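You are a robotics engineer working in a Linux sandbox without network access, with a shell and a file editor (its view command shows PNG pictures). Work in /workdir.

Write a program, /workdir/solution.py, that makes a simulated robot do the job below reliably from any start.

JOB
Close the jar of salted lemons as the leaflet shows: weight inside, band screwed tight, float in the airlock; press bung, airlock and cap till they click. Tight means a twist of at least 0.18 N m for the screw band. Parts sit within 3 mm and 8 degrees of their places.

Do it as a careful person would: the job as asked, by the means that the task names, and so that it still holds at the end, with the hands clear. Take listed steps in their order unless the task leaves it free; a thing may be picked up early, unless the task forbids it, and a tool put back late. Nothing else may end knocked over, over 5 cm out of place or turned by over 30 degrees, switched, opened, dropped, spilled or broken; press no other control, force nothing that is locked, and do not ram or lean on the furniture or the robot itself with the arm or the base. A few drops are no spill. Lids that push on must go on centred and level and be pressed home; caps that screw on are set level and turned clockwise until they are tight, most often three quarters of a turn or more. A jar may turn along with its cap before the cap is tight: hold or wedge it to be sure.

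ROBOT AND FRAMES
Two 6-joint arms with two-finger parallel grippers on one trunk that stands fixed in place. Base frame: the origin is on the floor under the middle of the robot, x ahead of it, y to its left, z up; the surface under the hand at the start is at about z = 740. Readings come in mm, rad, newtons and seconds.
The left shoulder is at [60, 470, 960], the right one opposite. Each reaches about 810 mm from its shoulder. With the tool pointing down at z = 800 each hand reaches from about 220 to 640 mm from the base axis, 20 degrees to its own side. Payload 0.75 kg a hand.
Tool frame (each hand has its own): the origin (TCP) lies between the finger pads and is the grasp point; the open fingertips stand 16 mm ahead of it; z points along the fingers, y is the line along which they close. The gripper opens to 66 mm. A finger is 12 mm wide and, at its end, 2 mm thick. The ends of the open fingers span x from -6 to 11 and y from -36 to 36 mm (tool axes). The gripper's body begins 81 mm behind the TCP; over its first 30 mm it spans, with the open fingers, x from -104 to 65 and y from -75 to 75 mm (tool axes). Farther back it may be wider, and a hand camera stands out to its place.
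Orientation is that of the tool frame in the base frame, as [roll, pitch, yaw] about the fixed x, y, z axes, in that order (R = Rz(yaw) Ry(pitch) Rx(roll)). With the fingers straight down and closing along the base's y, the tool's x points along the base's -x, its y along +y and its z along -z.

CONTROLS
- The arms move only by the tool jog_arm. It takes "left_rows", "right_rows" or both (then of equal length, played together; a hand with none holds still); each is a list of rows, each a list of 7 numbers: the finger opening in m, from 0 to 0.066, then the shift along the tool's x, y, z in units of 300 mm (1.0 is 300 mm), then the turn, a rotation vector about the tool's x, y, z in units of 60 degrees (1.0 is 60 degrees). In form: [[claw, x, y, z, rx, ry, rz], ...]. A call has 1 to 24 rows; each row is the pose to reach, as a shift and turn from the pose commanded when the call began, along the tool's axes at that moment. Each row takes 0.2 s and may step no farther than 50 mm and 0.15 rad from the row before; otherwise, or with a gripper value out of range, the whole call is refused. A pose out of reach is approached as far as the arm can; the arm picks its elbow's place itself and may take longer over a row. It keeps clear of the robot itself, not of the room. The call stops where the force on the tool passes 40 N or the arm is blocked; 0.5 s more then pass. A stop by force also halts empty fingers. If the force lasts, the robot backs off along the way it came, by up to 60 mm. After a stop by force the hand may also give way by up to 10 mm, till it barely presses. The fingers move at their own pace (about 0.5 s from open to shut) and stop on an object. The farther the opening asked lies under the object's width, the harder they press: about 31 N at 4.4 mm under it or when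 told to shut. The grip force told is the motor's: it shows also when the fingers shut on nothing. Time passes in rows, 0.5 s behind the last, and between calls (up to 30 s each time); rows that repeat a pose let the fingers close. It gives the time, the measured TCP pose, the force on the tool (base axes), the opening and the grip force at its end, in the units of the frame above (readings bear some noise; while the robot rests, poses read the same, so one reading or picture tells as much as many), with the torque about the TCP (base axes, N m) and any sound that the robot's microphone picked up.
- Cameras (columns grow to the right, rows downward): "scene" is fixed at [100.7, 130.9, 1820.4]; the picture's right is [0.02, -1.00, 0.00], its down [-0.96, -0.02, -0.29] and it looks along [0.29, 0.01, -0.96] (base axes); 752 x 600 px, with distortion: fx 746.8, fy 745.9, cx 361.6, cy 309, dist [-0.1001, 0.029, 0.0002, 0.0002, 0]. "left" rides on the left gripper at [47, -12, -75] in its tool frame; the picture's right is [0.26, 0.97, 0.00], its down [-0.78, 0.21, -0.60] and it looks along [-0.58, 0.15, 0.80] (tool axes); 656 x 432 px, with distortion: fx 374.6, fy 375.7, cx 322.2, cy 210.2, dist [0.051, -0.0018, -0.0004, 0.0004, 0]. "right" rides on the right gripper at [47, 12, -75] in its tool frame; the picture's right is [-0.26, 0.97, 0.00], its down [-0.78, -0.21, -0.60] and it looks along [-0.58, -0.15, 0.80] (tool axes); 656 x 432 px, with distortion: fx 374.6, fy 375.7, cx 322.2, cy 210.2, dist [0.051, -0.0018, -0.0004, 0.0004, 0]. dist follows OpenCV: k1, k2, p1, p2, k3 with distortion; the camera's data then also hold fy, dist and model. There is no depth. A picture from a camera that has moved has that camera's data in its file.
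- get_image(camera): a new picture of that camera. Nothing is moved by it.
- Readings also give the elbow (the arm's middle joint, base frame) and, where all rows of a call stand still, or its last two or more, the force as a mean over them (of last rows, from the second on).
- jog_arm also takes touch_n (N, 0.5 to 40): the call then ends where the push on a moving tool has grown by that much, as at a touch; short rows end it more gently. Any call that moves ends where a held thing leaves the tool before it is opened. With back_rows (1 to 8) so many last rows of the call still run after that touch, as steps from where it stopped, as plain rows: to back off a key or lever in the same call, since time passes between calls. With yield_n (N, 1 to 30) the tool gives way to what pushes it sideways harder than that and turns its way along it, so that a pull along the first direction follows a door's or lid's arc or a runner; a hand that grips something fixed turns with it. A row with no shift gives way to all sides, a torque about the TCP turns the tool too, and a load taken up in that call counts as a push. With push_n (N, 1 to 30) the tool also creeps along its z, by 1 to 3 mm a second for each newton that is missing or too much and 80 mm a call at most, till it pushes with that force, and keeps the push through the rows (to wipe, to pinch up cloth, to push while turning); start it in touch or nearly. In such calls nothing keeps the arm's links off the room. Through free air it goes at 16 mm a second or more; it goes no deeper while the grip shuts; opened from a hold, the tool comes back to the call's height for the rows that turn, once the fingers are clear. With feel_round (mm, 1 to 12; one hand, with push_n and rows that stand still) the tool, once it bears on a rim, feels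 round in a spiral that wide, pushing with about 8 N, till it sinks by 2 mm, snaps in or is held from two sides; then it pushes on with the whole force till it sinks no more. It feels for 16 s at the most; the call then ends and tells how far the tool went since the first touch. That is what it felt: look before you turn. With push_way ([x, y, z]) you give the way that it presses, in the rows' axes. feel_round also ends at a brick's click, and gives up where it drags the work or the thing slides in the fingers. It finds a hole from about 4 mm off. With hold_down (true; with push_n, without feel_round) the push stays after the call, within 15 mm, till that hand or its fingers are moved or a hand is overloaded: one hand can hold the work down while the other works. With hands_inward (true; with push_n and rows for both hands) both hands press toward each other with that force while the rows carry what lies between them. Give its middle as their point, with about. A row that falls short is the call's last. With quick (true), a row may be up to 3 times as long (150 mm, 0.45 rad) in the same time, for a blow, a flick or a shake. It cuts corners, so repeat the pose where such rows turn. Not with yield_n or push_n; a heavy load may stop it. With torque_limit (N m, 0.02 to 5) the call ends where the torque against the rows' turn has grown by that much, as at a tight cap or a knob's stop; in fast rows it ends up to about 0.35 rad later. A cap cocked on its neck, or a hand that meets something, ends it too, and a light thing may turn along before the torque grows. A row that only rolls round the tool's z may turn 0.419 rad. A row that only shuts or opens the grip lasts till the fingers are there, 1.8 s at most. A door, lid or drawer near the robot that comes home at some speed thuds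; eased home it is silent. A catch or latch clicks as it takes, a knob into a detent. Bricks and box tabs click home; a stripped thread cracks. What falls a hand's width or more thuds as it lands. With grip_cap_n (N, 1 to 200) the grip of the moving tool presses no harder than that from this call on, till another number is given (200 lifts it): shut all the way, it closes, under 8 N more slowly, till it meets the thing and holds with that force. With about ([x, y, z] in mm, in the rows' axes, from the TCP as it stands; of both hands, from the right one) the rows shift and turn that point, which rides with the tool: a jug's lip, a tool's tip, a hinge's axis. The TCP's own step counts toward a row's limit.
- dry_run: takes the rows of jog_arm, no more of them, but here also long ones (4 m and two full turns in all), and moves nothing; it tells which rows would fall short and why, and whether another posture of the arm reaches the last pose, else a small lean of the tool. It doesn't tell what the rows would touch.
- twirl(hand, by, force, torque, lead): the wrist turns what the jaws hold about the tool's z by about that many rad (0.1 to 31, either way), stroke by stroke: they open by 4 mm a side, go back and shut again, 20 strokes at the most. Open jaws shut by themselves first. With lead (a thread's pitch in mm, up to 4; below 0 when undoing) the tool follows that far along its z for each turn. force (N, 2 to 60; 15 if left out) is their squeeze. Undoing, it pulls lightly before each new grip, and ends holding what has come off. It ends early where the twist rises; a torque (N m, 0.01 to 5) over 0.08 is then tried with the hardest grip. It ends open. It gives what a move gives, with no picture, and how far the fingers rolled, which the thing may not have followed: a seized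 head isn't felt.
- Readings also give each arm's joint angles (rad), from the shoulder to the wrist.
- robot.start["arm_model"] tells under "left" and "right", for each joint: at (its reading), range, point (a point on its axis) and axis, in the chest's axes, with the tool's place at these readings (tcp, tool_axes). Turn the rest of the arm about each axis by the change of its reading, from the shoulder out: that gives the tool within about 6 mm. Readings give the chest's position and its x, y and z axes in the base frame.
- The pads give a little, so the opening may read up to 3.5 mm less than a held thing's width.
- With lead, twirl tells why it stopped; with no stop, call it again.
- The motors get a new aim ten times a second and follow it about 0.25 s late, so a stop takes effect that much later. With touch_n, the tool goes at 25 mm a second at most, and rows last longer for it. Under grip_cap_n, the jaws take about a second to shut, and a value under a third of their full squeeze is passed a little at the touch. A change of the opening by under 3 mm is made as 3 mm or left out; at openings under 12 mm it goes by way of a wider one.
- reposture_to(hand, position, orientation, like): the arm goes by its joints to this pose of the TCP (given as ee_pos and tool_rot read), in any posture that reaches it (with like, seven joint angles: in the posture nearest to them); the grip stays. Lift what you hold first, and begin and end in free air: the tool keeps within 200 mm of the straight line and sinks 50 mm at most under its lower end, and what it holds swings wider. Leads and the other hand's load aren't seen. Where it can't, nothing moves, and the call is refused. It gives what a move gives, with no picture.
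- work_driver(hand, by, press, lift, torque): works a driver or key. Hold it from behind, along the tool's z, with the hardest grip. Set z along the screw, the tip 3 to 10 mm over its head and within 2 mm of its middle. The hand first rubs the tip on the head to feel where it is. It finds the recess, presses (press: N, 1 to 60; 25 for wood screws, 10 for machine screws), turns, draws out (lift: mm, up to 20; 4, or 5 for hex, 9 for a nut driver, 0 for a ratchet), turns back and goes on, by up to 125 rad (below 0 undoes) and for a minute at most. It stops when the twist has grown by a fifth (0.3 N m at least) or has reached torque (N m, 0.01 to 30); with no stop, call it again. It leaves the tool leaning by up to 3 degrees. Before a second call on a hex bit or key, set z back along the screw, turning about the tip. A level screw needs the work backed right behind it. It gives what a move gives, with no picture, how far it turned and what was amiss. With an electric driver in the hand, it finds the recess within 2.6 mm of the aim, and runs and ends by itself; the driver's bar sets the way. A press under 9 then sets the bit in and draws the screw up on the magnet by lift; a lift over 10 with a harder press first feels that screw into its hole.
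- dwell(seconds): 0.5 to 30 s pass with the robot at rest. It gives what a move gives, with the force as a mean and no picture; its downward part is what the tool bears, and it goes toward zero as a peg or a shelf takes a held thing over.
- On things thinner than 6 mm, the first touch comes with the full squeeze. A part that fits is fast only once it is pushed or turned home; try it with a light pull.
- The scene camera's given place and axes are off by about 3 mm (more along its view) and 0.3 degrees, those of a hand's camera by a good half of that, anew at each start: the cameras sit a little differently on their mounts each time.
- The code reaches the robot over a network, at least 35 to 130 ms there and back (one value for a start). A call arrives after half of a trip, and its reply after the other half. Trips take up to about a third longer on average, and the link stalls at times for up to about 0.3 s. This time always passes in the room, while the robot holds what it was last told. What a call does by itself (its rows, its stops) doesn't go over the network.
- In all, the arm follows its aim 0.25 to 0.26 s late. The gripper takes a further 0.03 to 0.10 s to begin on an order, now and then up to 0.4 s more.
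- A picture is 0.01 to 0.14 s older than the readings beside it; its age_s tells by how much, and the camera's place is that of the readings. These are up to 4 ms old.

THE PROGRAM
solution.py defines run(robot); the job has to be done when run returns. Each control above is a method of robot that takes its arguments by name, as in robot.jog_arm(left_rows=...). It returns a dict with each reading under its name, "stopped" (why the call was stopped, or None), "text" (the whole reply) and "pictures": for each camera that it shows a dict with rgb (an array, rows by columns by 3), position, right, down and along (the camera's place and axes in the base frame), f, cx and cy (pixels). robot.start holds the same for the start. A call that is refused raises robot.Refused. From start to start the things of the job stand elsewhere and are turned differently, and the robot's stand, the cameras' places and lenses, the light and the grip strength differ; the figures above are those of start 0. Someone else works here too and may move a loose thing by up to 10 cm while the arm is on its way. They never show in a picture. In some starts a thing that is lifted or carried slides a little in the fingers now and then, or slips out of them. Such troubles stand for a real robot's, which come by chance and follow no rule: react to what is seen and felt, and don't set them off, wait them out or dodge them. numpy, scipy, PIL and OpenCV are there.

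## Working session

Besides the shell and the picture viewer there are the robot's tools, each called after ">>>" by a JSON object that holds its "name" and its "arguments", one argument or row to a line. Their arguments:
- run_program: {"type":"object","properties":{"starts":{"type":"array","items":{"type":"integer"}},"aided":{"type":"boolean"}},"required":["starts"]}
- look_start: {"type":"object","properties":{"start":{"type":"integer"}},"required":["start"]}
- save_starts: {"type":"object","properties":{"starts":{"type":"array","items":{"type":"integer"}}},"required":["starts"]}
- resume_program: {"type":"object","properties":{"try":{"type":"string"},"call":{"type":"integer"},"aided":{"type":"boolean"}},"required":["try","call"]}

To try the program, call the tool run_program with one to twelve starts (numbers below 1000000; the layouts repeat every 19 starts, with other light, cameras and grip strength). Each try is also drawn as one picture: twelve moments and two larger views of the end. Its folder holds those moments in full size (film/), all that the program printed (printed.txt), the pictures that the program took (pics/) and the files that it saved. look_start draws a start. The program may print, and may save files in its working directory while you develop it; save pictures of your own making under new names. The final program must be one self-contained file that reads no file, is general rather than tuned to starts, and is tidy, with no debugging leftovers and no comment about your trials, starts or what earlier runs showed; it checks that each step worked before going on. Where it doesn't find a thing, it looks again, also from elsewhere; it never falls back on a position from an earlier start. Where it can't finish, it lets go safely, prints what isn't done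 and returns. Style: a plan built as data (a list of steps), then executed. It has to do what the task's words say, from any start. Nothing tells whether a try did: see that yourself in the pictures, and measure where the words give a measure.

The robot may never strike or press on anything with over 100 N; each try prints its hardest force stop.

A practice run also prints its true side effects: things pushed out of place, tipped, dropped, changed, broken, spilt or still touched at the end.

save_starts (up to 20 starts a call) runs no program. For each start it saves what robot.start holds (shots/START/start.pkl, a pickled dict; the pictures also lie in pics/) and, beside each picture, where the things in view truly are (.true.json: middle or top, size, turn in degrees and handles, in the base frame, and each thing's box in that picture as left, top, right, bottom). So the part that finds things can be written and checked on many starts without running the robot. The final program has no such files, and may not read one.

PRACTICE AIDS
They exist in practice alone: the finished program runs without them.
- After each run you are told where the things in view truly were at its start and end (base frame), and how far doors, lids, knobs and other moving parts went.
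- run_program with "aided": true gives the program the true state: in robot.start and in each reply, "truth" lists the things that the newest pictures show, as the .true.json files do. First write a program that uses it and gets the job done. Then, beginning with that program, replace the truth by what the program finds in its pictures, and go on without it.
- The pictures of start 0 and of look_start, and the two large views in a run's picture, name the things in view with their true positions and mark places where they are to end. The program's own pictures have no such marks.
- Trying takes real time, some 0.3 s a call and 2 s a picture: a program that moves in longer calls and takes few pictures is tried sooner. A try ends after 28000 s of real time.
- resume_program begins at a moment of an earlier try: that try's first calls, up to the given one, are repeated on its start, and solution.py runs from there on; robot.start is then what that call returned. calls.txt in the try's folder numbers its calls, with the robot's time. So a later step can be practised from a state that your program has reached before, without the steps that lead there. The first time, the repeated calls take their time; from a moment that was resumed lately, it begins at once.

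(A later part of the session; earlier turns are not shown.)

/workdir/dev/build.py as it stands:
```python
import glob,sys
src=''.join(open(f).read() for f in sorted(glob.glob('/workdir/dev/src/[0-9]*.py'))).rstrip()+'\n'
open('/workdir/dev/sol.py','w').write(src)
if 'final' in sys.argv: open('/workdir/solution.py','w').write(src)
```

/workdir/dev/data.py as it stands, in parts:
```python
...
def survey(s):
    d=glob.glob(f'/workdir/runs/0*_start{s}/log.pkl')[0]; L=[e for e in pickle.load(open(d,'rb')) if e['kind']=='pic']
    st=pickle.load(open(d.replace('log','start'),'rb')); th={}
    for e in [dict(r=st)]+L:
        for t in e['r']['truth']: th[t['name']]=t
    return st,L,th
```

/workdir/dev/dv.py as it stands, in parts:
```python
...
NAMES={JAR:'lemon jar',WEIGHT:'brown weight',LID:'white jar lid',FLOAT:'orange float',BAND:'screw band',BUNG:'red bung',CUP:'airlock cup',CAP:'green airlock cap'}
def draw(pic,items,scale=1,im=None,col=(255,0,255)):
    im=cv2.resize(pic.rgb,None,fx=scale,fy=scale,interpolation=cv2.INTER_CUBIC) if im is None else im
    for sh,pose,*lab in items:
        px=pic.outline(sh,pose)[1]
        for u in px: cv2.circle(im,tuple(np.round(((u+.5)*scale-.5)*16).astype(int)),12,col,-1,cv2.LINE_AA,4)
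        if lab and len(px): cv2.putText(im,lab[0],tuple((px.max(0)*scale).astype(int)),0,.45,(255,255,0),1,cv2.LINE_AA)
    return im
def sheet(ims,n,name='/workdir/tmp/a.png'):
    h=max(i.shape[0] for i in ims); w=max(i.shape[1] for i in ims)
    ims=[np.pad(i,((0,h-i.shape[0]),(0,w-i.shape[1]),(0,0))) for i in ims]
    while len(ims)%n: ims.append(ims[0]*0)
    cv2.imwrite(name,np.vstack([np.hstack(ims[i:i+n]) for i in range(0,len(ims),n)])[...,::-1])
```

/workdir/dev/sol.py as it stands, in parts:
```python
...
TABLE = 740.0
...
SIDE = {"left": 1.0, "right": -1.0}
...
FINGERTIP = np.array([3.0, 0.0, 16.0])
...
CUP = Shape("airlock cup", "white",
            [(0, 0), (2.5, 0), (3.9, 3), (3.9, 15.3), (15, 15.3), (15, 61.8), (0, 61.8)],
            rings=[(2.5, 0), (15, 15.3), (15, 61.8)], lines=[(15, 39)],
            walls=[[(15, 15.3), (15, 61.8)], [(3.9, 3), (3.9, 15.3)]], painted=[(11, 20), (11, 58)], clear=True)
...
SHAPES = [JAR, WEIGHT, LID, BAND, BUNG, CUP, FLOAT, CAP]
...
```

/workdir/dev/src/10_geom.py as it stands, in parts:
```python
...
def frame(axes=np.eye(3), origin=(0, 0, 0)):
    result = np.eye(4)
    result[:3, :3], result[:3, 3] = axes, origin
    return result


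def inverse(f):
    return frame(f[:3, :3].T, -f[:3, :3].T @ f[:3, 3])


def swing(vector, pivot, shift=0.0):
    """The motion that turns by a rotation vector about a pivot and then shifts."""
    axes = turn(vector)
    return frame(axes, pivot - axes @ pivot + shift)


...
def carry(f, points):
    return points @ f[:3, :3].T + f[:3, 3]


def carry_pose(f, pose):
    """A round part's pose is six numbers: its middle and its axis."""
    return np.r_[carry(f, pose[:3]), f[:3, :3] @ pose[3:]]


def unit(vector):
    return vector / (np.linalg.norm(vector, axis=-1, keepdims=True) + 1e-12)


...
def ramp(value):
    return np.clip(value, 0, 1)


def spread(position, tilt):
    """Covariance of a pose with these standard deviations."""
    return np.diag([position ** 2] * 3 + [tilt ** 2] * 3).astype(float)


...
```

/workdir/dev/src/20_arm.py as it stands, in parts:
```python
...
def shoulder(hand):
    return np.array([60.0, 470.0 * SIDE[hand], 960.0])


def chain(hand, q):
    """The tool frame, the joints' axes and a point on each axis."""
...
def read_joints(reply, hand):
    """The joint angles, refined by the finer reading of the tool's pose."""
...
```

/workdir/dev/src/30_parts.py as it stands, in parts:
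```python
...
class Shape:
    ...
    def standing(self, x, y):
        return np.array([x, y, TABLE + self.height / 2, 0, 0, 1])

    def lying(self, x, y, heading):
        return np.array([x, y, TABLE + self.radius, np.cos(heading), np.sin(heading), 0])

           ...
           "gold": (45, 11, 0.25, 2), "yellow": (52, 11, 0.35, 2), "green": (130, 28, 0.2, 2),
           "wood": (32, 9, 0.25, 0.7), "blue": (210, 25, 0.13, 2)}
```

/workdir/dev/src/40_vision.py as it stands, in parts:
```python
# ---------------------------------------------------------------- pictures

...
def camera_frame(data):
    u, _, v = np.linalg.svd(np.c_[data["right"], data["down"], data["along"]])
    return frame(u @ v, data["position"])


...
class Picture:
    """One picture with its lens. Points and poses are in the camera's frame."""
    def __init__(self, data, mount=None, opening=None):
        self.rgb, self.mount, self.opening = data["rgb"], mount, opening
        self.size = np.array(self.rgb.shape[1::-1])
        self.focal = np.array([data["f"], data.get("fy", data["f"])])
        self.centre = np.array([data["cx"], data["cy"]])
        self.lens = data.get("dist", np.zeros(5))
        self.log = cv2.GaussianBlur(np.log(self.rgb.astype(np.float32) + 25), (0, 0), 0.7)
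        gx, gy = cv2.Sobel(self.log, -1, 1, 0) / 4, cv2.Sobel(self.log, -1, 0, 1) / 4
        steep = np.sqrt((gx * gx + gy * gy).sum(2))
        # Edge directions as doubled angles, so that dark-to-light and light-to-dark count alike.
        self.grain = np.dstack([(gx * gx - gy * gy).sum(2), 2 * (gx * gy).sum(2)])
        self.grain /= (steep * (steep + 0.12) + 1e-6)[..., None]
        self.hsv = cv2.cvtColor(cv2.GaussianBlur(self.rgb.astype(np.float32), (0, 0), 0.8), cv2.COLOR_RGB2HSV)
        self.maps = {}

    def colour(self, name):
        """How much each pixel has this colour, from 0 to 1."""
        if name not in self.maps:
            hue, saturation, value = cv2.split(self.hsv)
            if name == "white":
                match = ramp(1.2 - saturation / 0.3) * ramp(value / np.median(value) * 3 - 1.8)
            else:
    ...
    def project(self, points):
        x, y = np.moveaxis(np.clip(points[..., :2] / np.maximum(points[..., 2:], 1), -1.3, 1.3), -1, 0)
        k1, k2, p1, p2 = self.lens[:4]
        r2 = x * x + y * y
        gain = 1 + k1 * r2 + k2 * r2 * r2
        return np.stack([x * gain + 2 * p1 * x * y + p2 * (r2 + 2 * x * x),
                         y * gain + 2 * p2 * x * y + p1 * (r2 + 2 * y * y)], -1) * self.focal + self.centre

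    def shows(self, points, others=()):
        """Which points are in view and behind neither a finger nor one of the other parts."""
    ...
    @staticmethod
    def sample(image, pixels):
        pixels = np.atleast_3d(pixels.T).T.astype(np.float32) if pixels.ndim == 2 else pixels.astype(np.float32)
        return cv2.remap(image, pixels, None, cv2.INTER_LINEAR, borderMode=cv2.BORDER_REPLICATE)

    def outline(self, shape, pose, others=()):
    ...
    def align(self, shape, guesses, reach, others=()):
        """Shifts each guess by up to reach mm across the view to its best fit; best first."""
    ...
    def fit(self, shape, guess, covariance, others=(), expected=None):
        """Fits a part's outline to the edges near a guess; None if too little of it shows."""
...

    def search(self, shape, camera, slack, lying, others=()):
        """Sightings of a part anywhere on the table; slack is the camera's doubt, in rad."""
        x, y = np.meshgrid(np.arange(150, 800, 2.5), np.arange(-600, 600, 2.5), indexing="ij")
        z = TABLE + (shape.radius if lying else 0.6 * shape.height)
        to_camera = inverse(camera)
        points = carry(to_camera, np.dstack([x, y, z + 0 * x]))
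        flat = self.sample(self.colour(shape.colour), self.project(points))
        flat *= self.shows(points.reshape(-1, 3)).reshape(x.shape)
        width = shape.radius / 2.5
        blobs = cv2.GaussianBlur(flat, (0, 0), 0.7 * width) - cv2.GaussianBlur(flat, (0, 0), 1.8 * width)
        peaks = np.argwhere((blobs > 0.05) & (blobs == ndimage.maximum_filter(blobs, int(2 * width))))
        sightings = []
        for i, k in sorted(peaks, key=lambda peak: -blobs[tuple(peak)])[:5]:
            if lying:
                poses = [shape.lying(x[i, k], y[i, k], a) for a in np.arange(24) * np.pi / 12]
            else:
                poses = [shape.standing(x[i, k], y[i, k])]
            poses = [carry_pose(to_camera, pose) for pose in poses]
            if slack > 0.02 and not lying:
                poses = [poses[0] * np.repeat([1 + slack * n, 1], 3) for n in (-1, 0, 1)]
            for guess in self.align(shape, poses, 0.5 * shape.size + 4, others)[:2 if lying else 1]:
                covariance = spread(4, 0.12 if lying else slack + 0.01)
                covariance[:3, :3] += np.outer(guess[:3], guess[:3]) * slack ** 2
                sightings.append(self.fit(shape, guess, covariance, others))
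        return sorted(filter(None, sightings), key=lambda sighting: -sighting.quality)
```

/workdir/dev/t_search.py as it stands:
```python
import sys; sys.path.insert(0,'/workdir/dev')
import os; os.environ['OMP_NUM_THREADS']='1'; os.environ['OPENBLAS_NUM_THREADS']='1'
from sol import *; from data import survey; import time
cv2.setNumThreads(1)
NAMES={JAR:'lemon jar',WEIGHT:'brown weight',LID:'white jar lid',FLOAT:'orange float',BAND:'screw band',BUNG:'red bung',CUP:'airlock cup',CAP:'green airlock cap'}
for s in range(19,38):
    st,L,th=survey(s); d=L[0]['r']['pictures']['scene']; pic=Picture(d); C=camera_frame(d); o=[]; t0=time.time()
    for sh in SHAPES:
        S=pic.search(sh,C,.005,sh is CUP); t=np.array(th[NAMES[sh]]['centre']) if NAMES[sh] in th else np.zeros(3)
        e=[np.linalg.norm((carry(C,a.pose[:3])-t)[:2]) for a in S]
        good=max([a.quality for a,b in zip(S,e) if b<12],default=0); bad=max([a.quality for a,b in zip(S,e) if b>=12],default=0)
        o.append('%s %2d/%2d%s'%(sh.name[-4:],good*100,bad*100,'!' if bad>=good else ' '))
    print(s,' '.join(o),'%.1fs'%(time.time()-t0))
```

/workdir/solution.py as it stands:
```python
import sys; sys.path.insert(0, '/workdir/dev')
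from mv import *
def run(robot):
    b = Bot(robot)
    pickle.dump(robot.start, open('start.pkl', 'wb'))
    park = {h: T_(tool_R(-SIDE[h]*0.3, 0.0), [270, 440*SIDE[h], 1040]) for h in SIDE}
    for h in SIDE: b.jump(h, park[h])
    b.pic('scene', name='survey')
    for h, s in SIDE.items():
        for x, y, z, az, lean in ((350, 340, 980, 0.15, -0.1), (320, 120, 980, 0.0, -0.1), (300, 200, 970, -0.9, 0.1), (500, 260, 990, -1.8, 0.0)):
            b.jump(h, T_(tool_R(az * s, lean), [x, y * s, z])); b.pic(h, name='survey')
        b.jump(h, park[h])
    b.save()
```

View /workdir/tmp/a.png

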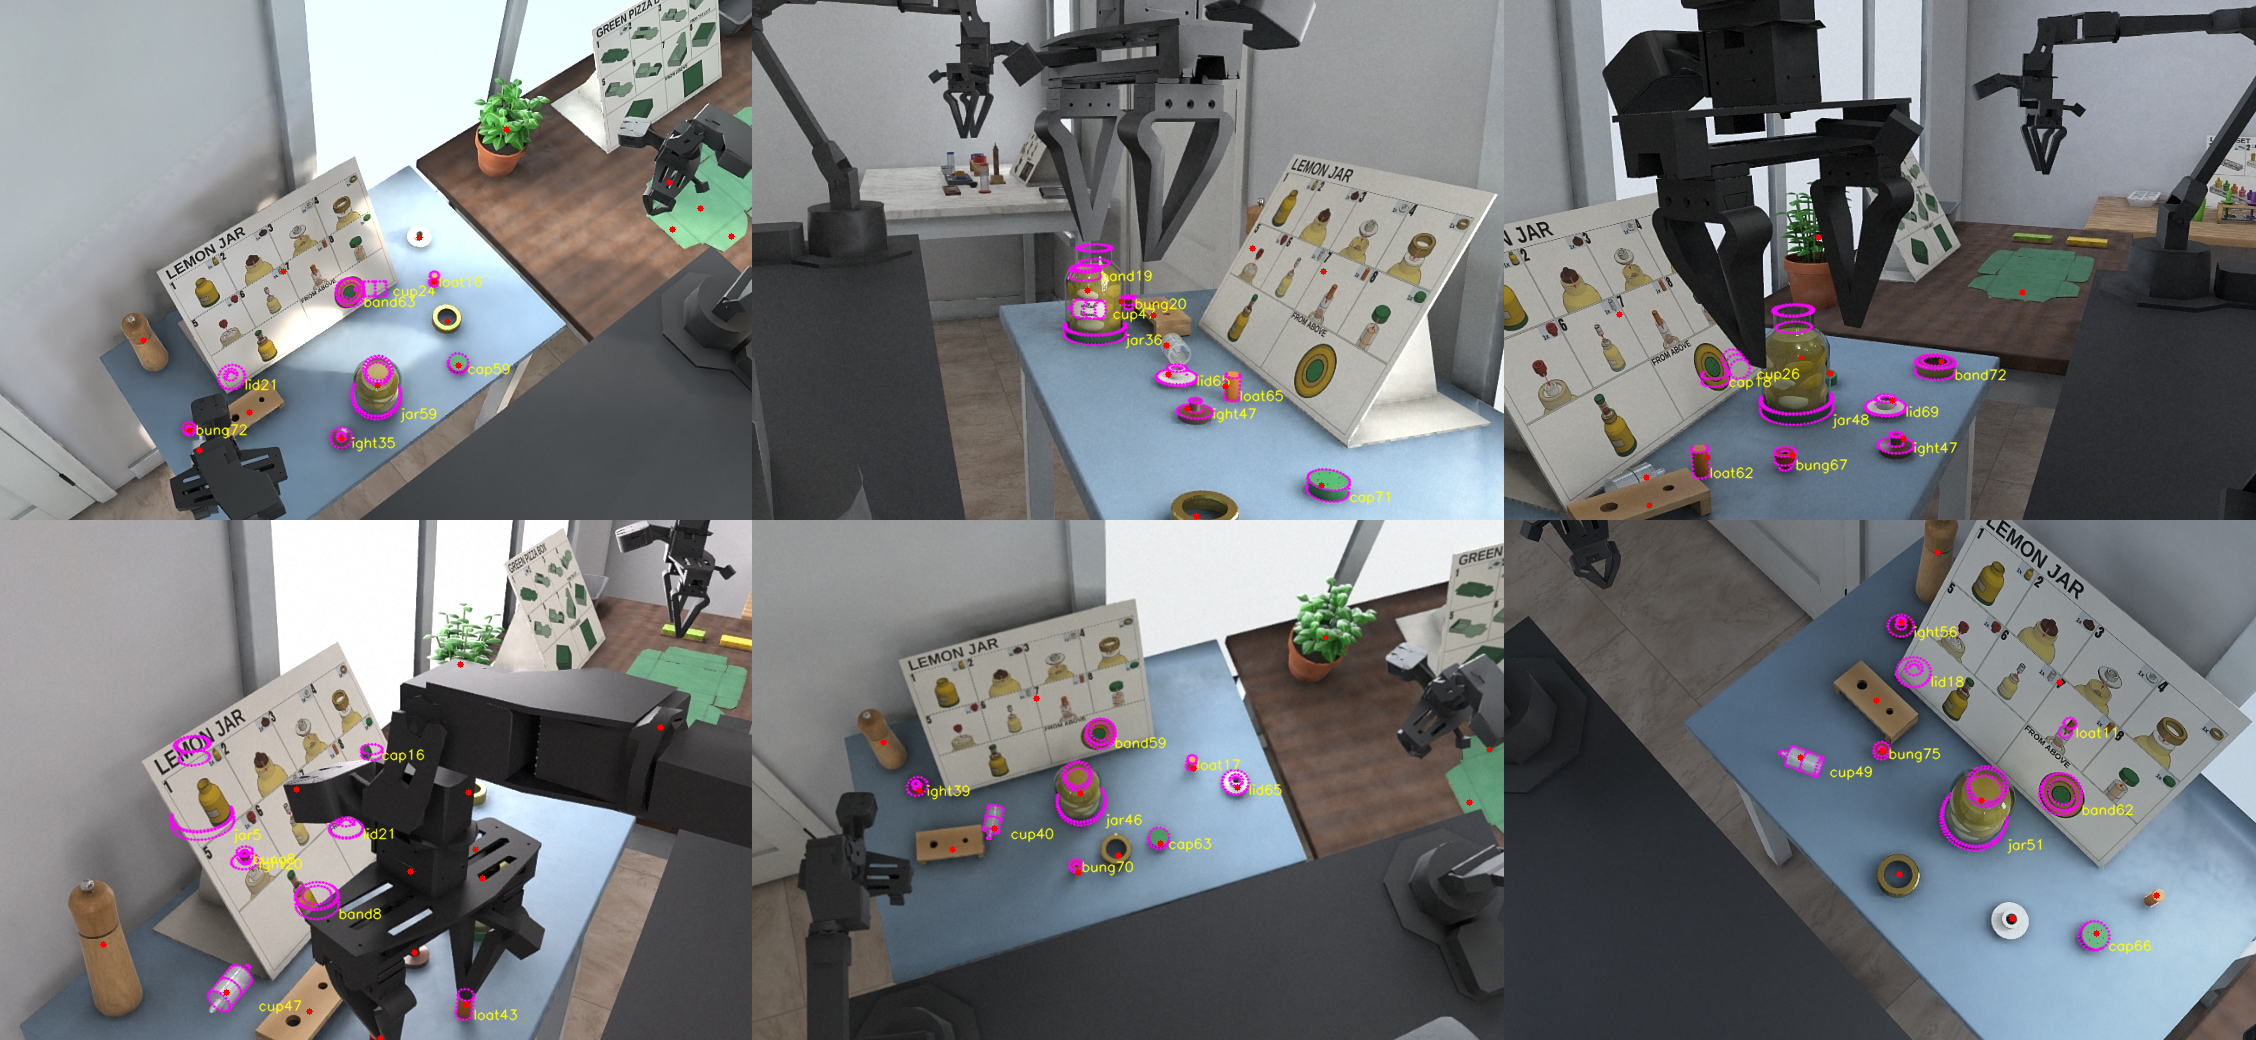

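```bash
cd /workdir/dev; python - <<'E'
p='src/40_vision.py'; s=open(p).read()
i=s.index('    def search(self')
s=s[:i]+'''    def search(self, shape, camera, slack, lying, others=()):
        """Sightings of a part anywhere on the table, best first; slack is the camera's doubt, in rad."""
        x, y = np.meshgrid(np.arange(150, 800, 2.5), np.arange(-600, 600, 2.5), indexing="ij")
        z = TABLE + (shape.radius if lying else 0.6 * shape.height)
        to_camera = inverse(camera)
        points = carry(to_camera, np.dstack([x, y, z + 0 * x]))
        pixels = self.project(points)
        shown = self.sample(self.uncovered, pixels / 4, cv2.BORDER_CONSTANT) * (points[..., 2] > 20)
        tint, table = (self.sample(self.colour(name), pixels) * shown for name in (shape.colour, "blue"))
        width = shape.radius / 2.5
        blobs = cv2.GaussianBlur(tint, (0, 0), 0.7 * width) - cv2.GaussianBlur(tint, (0, 0), 1.8 * width)
        blobs *= ramp(0.1 + 3 * cv2.GaussianBlur(table, (0, 0), 1.5 * width))
        peaks = np.argwhere((blobs > 0.015) & (blobs == ndimage.maximum_filter(blobs, int(2 * width))))
        sightings = []
        for i, k in sorted(peaks, key=lambda peak: -blobs[tuple(peak)])[:6]:
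            if lying:
                poses = [shape.lying(x[i, k], y[i, k], a) for a in np.arange(24) * np.pi / 12]
            else:
                poses = [shape.standing(x[i, k], y[i, k])]
            poses = [carry_pose(to_camera, pose) for pose in poses]
            if slack > 0.02 and not lying:
                poses = [poses[0] * np.repeat([1 + slack * n, 1], 3) for n in (-1, 0, 1)]
            for guess in self.align(shape, poses, 0.7 * shape.size + 4, others)[:2 if lying else 1]:
                covariance = spread(4, 0.12 if lying else slack + 0.01)
                covariance[:3, :3] += np.outer(guess[:3], guess[:3]) * slack ** 2
                sighting = self.fit(shape, guess, covariance, others)
                if sighting:
                    sightings.append(sighting._replace(quality=sighting.quality * self.on_table(shape, sighting.pose)))
        return sorted(sightings, key=lambda sighting: -sighting.quality)

    def on_table(self, shape, pose):
        """Near 1 if the table shows round a part, near 0 for a drawing on the leaflet."""
        a = np.linspace(0, 2 * np.pi, 32, endpoint=False)
        ring = pose[:3] + np.c_[np.cos(a), np.sin(a), 0 * a] * (shape.size + 3)
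        ring = ring[self.shows(ring)]
        return ramp(0.2 + 2.5 * self.sample(self.colour("blue"), self.project(ring)).mean()) if len(ring) else 0.0


'''
s=s.replace('''    def sample(image, pixels):
        pixels = np.atleast_3d(pixels.T).T.astype(np.float32) if pixels.ndim == 2 else pixels.astype(np.float32)
        return cv2.remap(image, pixels, None, cv2.INTER_LINEAR, borderMode=cv2.BORDER_REPLICATE)
''','''    def sample(image, pixels, border=cv2.BORDER_REPLICATE):
        grid = np.array(pixels, np.float32, ndmin=3, order="C")
        return cv2.remap(image, grid, None, cv2.INTER_LINEAR, borderMode=border)
''')
s=s.replace('''        self.maps = {}
''','''        self.maps = {}
        # Every fourth pixel: 1 where the fingers leave the view free.
        grid = np.dstack(np.meshgrid(*(np.arange(0.0, n, 4) for n in self.size)))
        lens = np.array([[self.focal[0], 0, self.centre[0]], [0, self.focal[1], self.centre[1]], [0, 0, 1]])
        rays = cv2.undistortPoints(grid.reshape(-1, 1, 2), lens, np.array(self.lens, float))[:, 0]
        far = np.c_[rays, np.ones(len(rays))] * 1000
        self.uncovered = self.shows(far).reshape(grid.shape[:2]).astype(np.float32)
''')
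open(p,'w').write(s)
p='src/30_parts.py'; s=open(p).read(); s=s.replace('(210, 25, 0.13, 2)','(210, 25, 0.11, 2)'); open(p,'w').write(s)
E
cat > src/50_world.py <<'E'
# ---------------------------------------------------------------- what is known

class Mark:
    """A part for as long as it stays in one place. Its pose is six numbers of the world's state."""

    def __init__(self, shape, index):
        self.shape, self.index = shape, index


View = namedtuple("View", "camera q picture")


class World:
    """Estimates the errors of arms and cameras and the poses of the parts from all sightings at once.

    An arm's errors: six joint offsets, the turn and shift of its base, and those of its camera.
    """

    ARM_DOUBT = np.repeat([0.04, 0.005, 3.0, 0.003, 1.2], [6, 3, 3, 3, 3])
    SCENE_DOUBT = np.repeat([0.007, 4.0], 3)

    def __init__(self, start):
        self.state, self.priors, self.sightings = np.zeros(0), [], []
        self.errors, self.mounts = {}, {}
        for name, doubt in (("left", self.ARM_DOUBT), ("right", self.ARM_DOUBT), ("scene", self.SCENE_DOUBT)):
            self.errors[name] = self.extend(0 * doubt)
            self.priors.append((self.errors[name], np.diag(1 / doubt), 0 * doubt, False))
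        self.scene = camera_frame(start["pictures"]["scene"])
        for hand in SIDE:
            tool = chain(hand, read_joints(start, hand))[0]
            axes = tool[:3, :3].T @ camera_frame(start["pictures"][hand])[:3, :3]
            self.mounts[hand] = frame(axes, [47.15, -12.5 * SIDE[hand], -75.5])
        self.solve()

    def extend(self, values):
        self.state = np.r_[self.state, values]
        return np.arange(len(self.state) - len(values), len(self.state))

    def expect(self, index, matrix, values, doubt):
        """Adds the belief that matrix @ state[index] has these values."""
        self.priors.append((index, np.array(matrix) / np.c_[doubt], np.divide(values, doubt), True))

    def mark(self, shape, pose):
        mark = Mark(shape, self.extend(pose))
        self.expect(mark.index, np.eye(6), pose, [100] * 3 + [1] * 3)
        return mark

    def mark_on_table(self, shape, pose):
        mark = self.mark(shape, pose)
        if abs(pose[5]) > 0.7:
            self.expect(mark.index[2:5], np.eye(3), [TABLE + shape.height / 2, 0, 0], [0.3, 0.004, 0.004])
        else:
            self.expect(mark.index[[2, 5]], np.eye(2), [TABLE + shape.radius, 0], [0.7, 0.02])
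        return mark

    def tie(self, mark, other, rise, doubt):
        """Adds the belief that a mark's middle lies this far over another's, with the same axis."""
        self.expect(np.r_[mark.index, other.index], np.c_[np.eye(6), -np.eye(6)], [0, 0, rise, 0, 0, 0], doubt)

    def pose(self, mark):
        return self.state[mark.index].copy()

    def base(self, hand):
        errors = self.state[self.errors[hand]]
        return swing(errors[6:9], shoulder(hand), errors[9:12])

    def offsets(self, hand):
        return self.state[self.errors[hand][:6]]

    def tool(self, hand, q):
        """Where the tool truly is when the joints read q."""
        return self.base(hand) @ chain(hand, q + self.offsets(hand))[0]

    def postures(self, hand, tool):
        """The joint readings at which the tool truly is there."""
        return [q - self.offsets(hand) for q in postures(hand, inverse(self.base(hand)) @ tool)]

    def mount(self, hand):
        errors = self.state[self.errors[hand]]
        return swing(errors[12:15], FINGERTIP, errors[15:]) @ self.mounts[hand]

    def camera(self, view):
        """A view's camera frame, and for each of its errors the turn and shift that it causes."""
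        def free(axes, pivot):
            return np.block([[axes.T, np.cross(pivot, axes.T)], [0 * axes, axes.T]])

        if view.camera == "scene":
            errors, place = self.state[self.errors["scene"]], self.scene[:3, 3]
            return swing(errors[:3], place, errors[3:]) @ self.scene, free(np.eye(3), place)
        hand = view.camera
        tool, axes, points = chain(hand, view.q + self.offsets(hand))
        twists = np.vstack([np.c_[axes, np.cross(points, axes)], free(np.eye(3), shoulder(hand)),
                            free(tool[:3, :3], carry(tool, FINGERTIP))])
        return self.base(hand) @ tool @ self.mount(hand), twists

    def linearise(self, view, mark, camera, twists):
        """A mark's pose in a view, its derivatives and the indices of the state that they belong to."""
        pose, axes = self.pose(mark), camera[:3, :3]
        by_errors = -np.c_[(np.cross(twists[:, :3], pose[:3]) + twists[:, 3:]) @ axes,
                           np.cross(twists[:, :3], pose[3:]) @ axes].T
        return (carry_pose(inverse(camera), pose), np.c_[by_errors, np.kron(np.eye(2), axes.T)],
                np.r_[self.errors[view.camera], mark.index])

    def predict(self, view, mark):
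        """Where a mark should show in a view, with the covariance of that."""
        pose, j, index = self.linearise(view, mark, *self.camera(view))
        return pose, j @ self.covariance[np.ix_(index, index)] @ j.T

    def add(self, view, mark, sighting):
        wobble = spread(0.15 + 0.0012 * np.linalg.norm(sighting.pose[:3]), 0.003)
        self.sightings.append((view._replace(picture=None), mark, sighting.pose,
                               np.linalg.cholesky(np.linalg.inv(sighting.covariance + wobble)).T))

    def solve(self, tolerances=(4, 3, 3)):
        """Robust least squares, one round for each tolerance (in standard deviations)."""
        for tolerance in tolerances:
            terms = [(index, matrix, values - matrix @ self.state[index], robust)
                     for index, matrix, values, robust in self.priors]
            last = None
            for view, mark, seen, weights in self.sightings:
                if last is None or view.camera != last.camera or view.q is not last.q:
                    last, camera = view, self.camera(view)
                pose, j, index = self.linearise(view, mark, *camera)
                terms.append((index, weights @ j, weights @ (seen - pose), True))
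            information, pull = np.zeros((len(self.state),) * 2), np.zeros(len(self.state))
            for index, j, miss, robust in terms:
                trust = 1 / (1 + miss @ miss / tolerance ** 2) if robust else 1
                information[np.ix_(index, index)] += trust * j.T @ j
                pull[index] += trust * j.T @ miss
            self.covariance = np.linalg.inv(information)
            self.state = self.state + self.covariance @ pull
            axes = self.state[self.errors["scene"][-1] + 1:].reshape(-1, 6)[:, 3:]
            axes[:] = unit(axes)


E
python build.py; python t_search.py
```

```text
19 jar 59/ 2  ight 35/34  lid  0/18! band 37/25  bung 72/ 1   cup  0/26! loat 16/ 0  cap 59/ 8  0.6s
20 jar 56/ 6  ight 46/17  lid  0/28! band 75/19  bung 77/ 1   cup 55/34  loat 70/ 1  cap 65/11  0.6s
21 jar  0/27! ight 47/15  lid 65/18  band 72/13  bung  0/ 8!  cup  0/42! loat  0/65! cap 71/ 0  0.7s
22 jar  0/24! ight 58/14  lid 71/12  band  0/15! bung 69/ 1   cup  0/24! loat 71/69  cap 69/27  0.6s
23 jar 54/ 7  ight 53/25  lid 71/20  band  0/47! bung 66/ 1   cup 43/31  loat 65/ 1  cap 52/12  0.6s
24 jar 48/ 8  ight 52/24  lid 72/18  band 73/12  bung 70/ 0   cup 33/27  loat 64/ 0  cap 53/ 8  0.6s
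25 jar 46/12  ight 52/16  lid 79/21  band 78/11  bung  0/68!  cup 46/39  loat 70/ 1  cap 54/12  0.7s
26 jar  0/31! ight  0/47! lid  0/69! band  0/72! bung 67/ 0   cup  0/20! loat 62/61  cap  0/ 1! 0.7s
27 jar 46/ 4  ight 52/ 8  lid 66/20  band 75/13  bung 72/ 1   cup 41/20  loat  2/ 0  cap 55/ 9  0.6s
28 jar 57/11  ight 47/29  lid  0/18! band 71/26  bung 73/ 1   cup 41/24  loat 31/ 0  cap 60/10  0.6s
29 jar 46/12  ight 36/30  lid 68/18  band 74/16  bung 71/ 0   cup  0/26! loat 48/ 0  cap 57/ 8  0.6s
30 jar  0/ 1! ight 19/ 4  lid  0/19! band  6/ 2  bung  0/ 1!  cup 47/47! loat 43/ 0  cap  0/ 3! 0.6s
31 jar 45/ 5  ight 50/17  lid  0/22! band 24/20  bung 65/ 2   cup  0/40! loat 66/ 2  cap 72/10  0.7s
32 jar 54/ 8  ight 52/27  lid 68/18  band 76/18  bung 71/ 0   cup 37/31  loat 64/ 0  cap 60/ 8  0.6s
33 jar 46/11  ight  0/39! lid  0/65! band  0/73! bung  0/70!  cup  0/40! loat  0/17! cap  0/63! 0.6s
34 jar 44/ 4  ight 47/12  lid 70/23  band 67/27  bung  0/ 1!  cup 35/24  loat 65/ 0  cap 60/ 5  0.6s
35 jar  0/43! ight 50/12  lid 64/17  band 66/25  bung 66/ 2   cup 40/39  loat 61/62! cap 62/17  0.6s
36 jar 42/ 8  ight 35/20  lid 72/20  band 66/13  bung 74/ 2   cup 27/28! loat 67/ 0  cap 68/ 9  0.6s
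37 jar 51/14  ight 56/23  lid 73/14  band 73/21  bung 75/ 4   cup 49/35  loat  3/ 2  cap 66/12  0.6s
```

```bash
cd /workdir/dev; cat > src/55_stock.py <<'E'
FAINT = 0.2  # sightings of a lower quality count for nothing


def on_the_table(shape, camera, pose):
    """The resting pose, in the base frame, that a sighting stands for."""
    middle, axis = np.split(carry_pose(camera, pose), 2)
    rest = shape.standing(0, 0) if abs(axis[2]) > 0.7 else shape.lying(0, 0, np.arctan2(axis[1], axis[0]))
    eye = camera[:3, 3]
    rest[:3] = eye + (middle - eye) * (rest[2] - eye[2]) / min(middle[2] - eye[2], -1)
    return rest


def agree(world, shape, found, gate):
    """From (view, sightings) pairs: the pose that most views bear out, their support and their sightings."""
    placed = [[(s, on_the_table(shape, world.camera(view)[0], s.pose)) for s in sightings if s.quality > FAINT]
              for view, sightings in found]
    best = None, 0.0, []
    for sighting, pose in (pair for pairs in placed for pair in pairs):
        backers = []
        for (view, _), pairs in zip(found, placed):
            near = [s for s, other in pairs
                    if np.linalg.norm(other[:3] - pose[:3]) < gate and other[3:] @ pose[3:] > 0.9]
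            backers += [(view, s) for s in near[:1]]
        support = sum((s.quality - FAINT) ** 2 for _, s in backers) + 0.1 * (sighting.quality - FAINT) ** 2
        if support > best[1]:
            best = pose, support, backers
    return best


def take_stock(world, views):
    """Finds the parts in the first pictures and calibrates the arms on them. Returns their marks."""
    found = {shape: [(view, view.picture.search(shape, world.camera(view)[0],
                                                0.01 if view.camera == "scene" else 0.06, shape is CUP))
                     for view in views] for shape in SHAPES}
    known = len(world.state), len(world.priors)
    for gate, least in ((70, 0.4), (25, 0.3), (12, FAINT)):
        world.state, world.priors, world.sightings = world.state[:known[0]], world.priors[:known[1]], []
        marks = {}
        for shape in SHAPES:
            pose, support, backers = agree(world, shape, found[shape], gate)
            if support > 0.04:
                marks[shape] = world.mark_on_table(shape, pose)
                for view, sighting in backers:
                    if sighting.quality > least:
                        world.add(view, marks[shape], sighting)
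        world.solve(gate / 5 * np.array([8, 4, 2, 1, 1]))
        world.solve()
    return marks


E
python build.py; cat > t_stock.py <<'E'
from dv import *
def views_of(s):
    st,L,th=survey(s); W=World(st); V=[]
    for e in L:
        c=e['cam']; d=e['r']['pictures'][c]
        V.append(View(c,None,Picture(d)) if c=='scene' else View(c,read_joints(e['last'],c),Picture(d,W.mount(c),e['last'][c+'_gripper_width'])))
    return W,V,th
if __name__=='__main__':
  for s in eval(sys.argv[1]):
    W,V,th=views_of(s); t0=time.time(); M=take_stock(W,V); o=[]
    for sh in SHAPES:
        if sh not in M: o.append(sh.name[-4:]+' MISSING'); continue
        e=(W.pose(M[sh])[:3]-th[NAMES[sh]]['centre'])[:2]; o.append('%s %d(%.0f,%.0f)'%(sh.name[-4:],sum(a[1] is M[sh] for a in W.sightings),*e))
    chi=[np.linalg.norm(w@(seen-W.predict(v,m)[0])) for v,m,seen,w in W.sightings]
    print(s,' '.join(o),'chi %.1f n>5: %d'%(np.median(chi),np.sum(np.array(chi)>5)),'%.1fs'%(time.time()-t0),flush=True)
E
(python t_stock.py "range(19,28)" > /tmp/a.txt &  python t_stock.py "range(28,38)" > /tmp/b.txt; wait); cat /tmp/a.txt /tmp/b.txt
```

```text
19 jar 6(5,2) ight 4(3,3) lid 2(6,3) band 6(6,2) bung 3(2,3)  cup 1(2,3) loat 5(7,2) cap 5(5,1) chi 1.0 n>5: 3 7.2s
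20 jar 4(1,1) ight 6(0,0) lid 5(-0,1) band 3(-1,1) bung 7(1,1)  cup 3(1,0) loat 6(0,1) cap 3(-1,1) chi 0.9 n>5: 1 7.0s
21 jar 4(0,-2) ight 5(1,-1) lid 4(1,-3) band 4(0,-2) bung 2(2,-2)  cup 6(-0,-3) loat 6(0,-2) cap 6(-1,-2) chi 1.2 n>5: 3 7.7s
22 jar 5(2,3) ight 3(2,0) lid 6(3,0) band 3(3,-1) bung 3(3,0)  cup 1(234,40) loat 3(4,0) cap 3(4,-1) chi 1.0 n>5: 5 7.1s
23 jar 4(-5,3) ight 5(-0,2) lid 4(-1,1) band 4(-1,2) bung 6(-4,5)  cup 1(223,-165) loat 6(-2,3) cap 4(0,3) chi 1.1 n>5: 4 7.3s
24 jar 6(3,0) ight 6(2,-2) lid 4(2,-1) band 7(1,-2) bung 4(2,-1)  cup 6(2,-2) loat 7(2,-2) cap 5(2,-1) chi 1.0 n>5: 4 7.7s
25 jar 6(1,1) ight 4(1,1) lid 7(0,1) band 4(1,1) bung 4(0,2)  cup 5(1,1) loat 5(0,0) cap 6(1,1) chi 0.9 n>5: 2 7.2s
26 jar 5(-1,2) ight 7(-0,2) lid 6(-0,2) band 6(1,2) bung 6(-1,2)  cup 3(5,17) loat 6(-1,3) cap 4(0,3) chi 0.9 n>5: 1 7.3s
27 jar 6(2,2) ight 6(2,1) lid 3(3,2) band 7(2,2) bung 4(1,1)  cup 4(1,1) loat 4(2,2) cap 4(3,3) chi 1.1 n>5: 2 7.6s
28 jar 5(-1,-1) ight 6(1,-2) lid 2(1,-4) band 7(0,-1) bung 6(2,-2)  cup 4(2,-2) loat 7(0,-3) cap 4(1,-3) chi 0.9 n>5: 2 7.3s
29 jar 6(3,-5) ight 4(1,-4) lid 7(-2,-5) band 6(-1,-5) bung 6(0,-4)  cup 3(-15,-4) loat 6(-1,-7) cap 4(-3,-6) chi 1.1 n>5: 3 7.0s
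30 jar 6(2,0) ight 5(3,1) lid 4(4,1) band 4(3,1) bung 4(3,1)  cup 4(3,0) loat 3(4,-0) cap 5(3,1) chi 1.1 n>5: 5 7.9s
31 jar 3(1,-1) ight 3(1,0) lid 2(-1,-2) band 4(-1,-2) bung 4(1,-1)  cup 3(52,-114) loat 3(0,-1) cap 7(0,-1) chi 0.9 n>5: 3 7.5s
32 jar 4(2,-3) ight 4(1,-2) lid 7(2,-3) band 3(2,-3) bung 2(1,-2)  cup 7(2,-2) loat 7(2,-2) cap 5(2,-2) chi 1.0 n>5: 1 7.4s
33 jar 6(-1,0) ight 2(-1,-1) lid 5(1,-1) band 7(0,-1) bung 4(-1,-1)  cup 5(-1,-1) loat 5(1,-0) cap 5(-0,-2) chi 1.3 n>5: 4 7.7s
34 jar 4(4,5) ight 2(2,-2) lid 2(1,-3) band 4(1,-2) bung 4(2,-2)  cup 4(2,-2) loat 5(1,-2) cap 4(1,-1) chi 0.9 n>5: 2 7.4s
35 jar 5(-4,2) ight 3(-3,2) lid 6(-3,3) band 6(-2,2) bung 5(-4,3)  cup 5(12,-0) loat 5(-3,3) cap 4(-3,2) chi 1.0 n>5: 5 7.5s
36 jar 6(5,2) ight 7(5,3) lid 6(5,3) band 7(4,3) bung 7(4,3)  cup 3(3,4) loat 5(4,3) cap 6(5,2) chi 0.8 n>5: 4 7.7s
37 jar 5(-2,0) ight 4(-1,0) lid 7(-2,0) band 7(-2,0) bung 5(-2,0)  cup 4(-2,0) loat MISSING cap 6(-3,-0) chi 0.8 n>5: 2 7.6s
```

```bash
cd /workdir/dev; cat > t3.py <<'E'
from t_stock import *
ims=[]
for s,sh in eval(sys.argv[1]):
    W,V,th=views_of(s); M=take_stock(W,V); row=[]
    off=np.median([W.pose(M[a])[:3]-th[NAMES[a]]['centre'] for a in M],0); c=np.array(th[NAMES[sh]]['centre'])+off*[1,1,0]
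    for v in V:
        C=W.camera(v)[0]; Y=carry(inverse(C),c[None]); p=v.picture
        if not p.shows(Y)[0]: continue
        S=[a for a in p.search(sh,C,.01 if v.camera=='scene' else .06,sh is CUP) if np.linalg.norm(on_the_table(sh,C,a.pose)[:2]-c[:2])<30]
        u=p.project(Y)[0]; r=(sh.size*1.5+5)*p.focal[0]/Y[0,2]; k=100/r
        im=draw(p,[(sh,a.pose) for a in S[:1]],k); im=cv2.getRectSubPix(im,(200,200),tuple(map(float,(u+.5)*k)))
        cv2.putText(im,'%d %s'%(s,' '.join('%d'%(a.quality*100) for a in S[:3])),(2,14),0,.5,(255,255,0),1); row.append(im)
    ims+=(row+[row[0]*0]*7)[:7]
sheet(ims,7)
E
rm -f ../tmp/a.png; python t3.py "[(22,CUP),(23,CUP),(31,CUP),(26,CUP),(35,CUP),(37,FLOAT),(28,LID)]"
```

```text
(no output)
```

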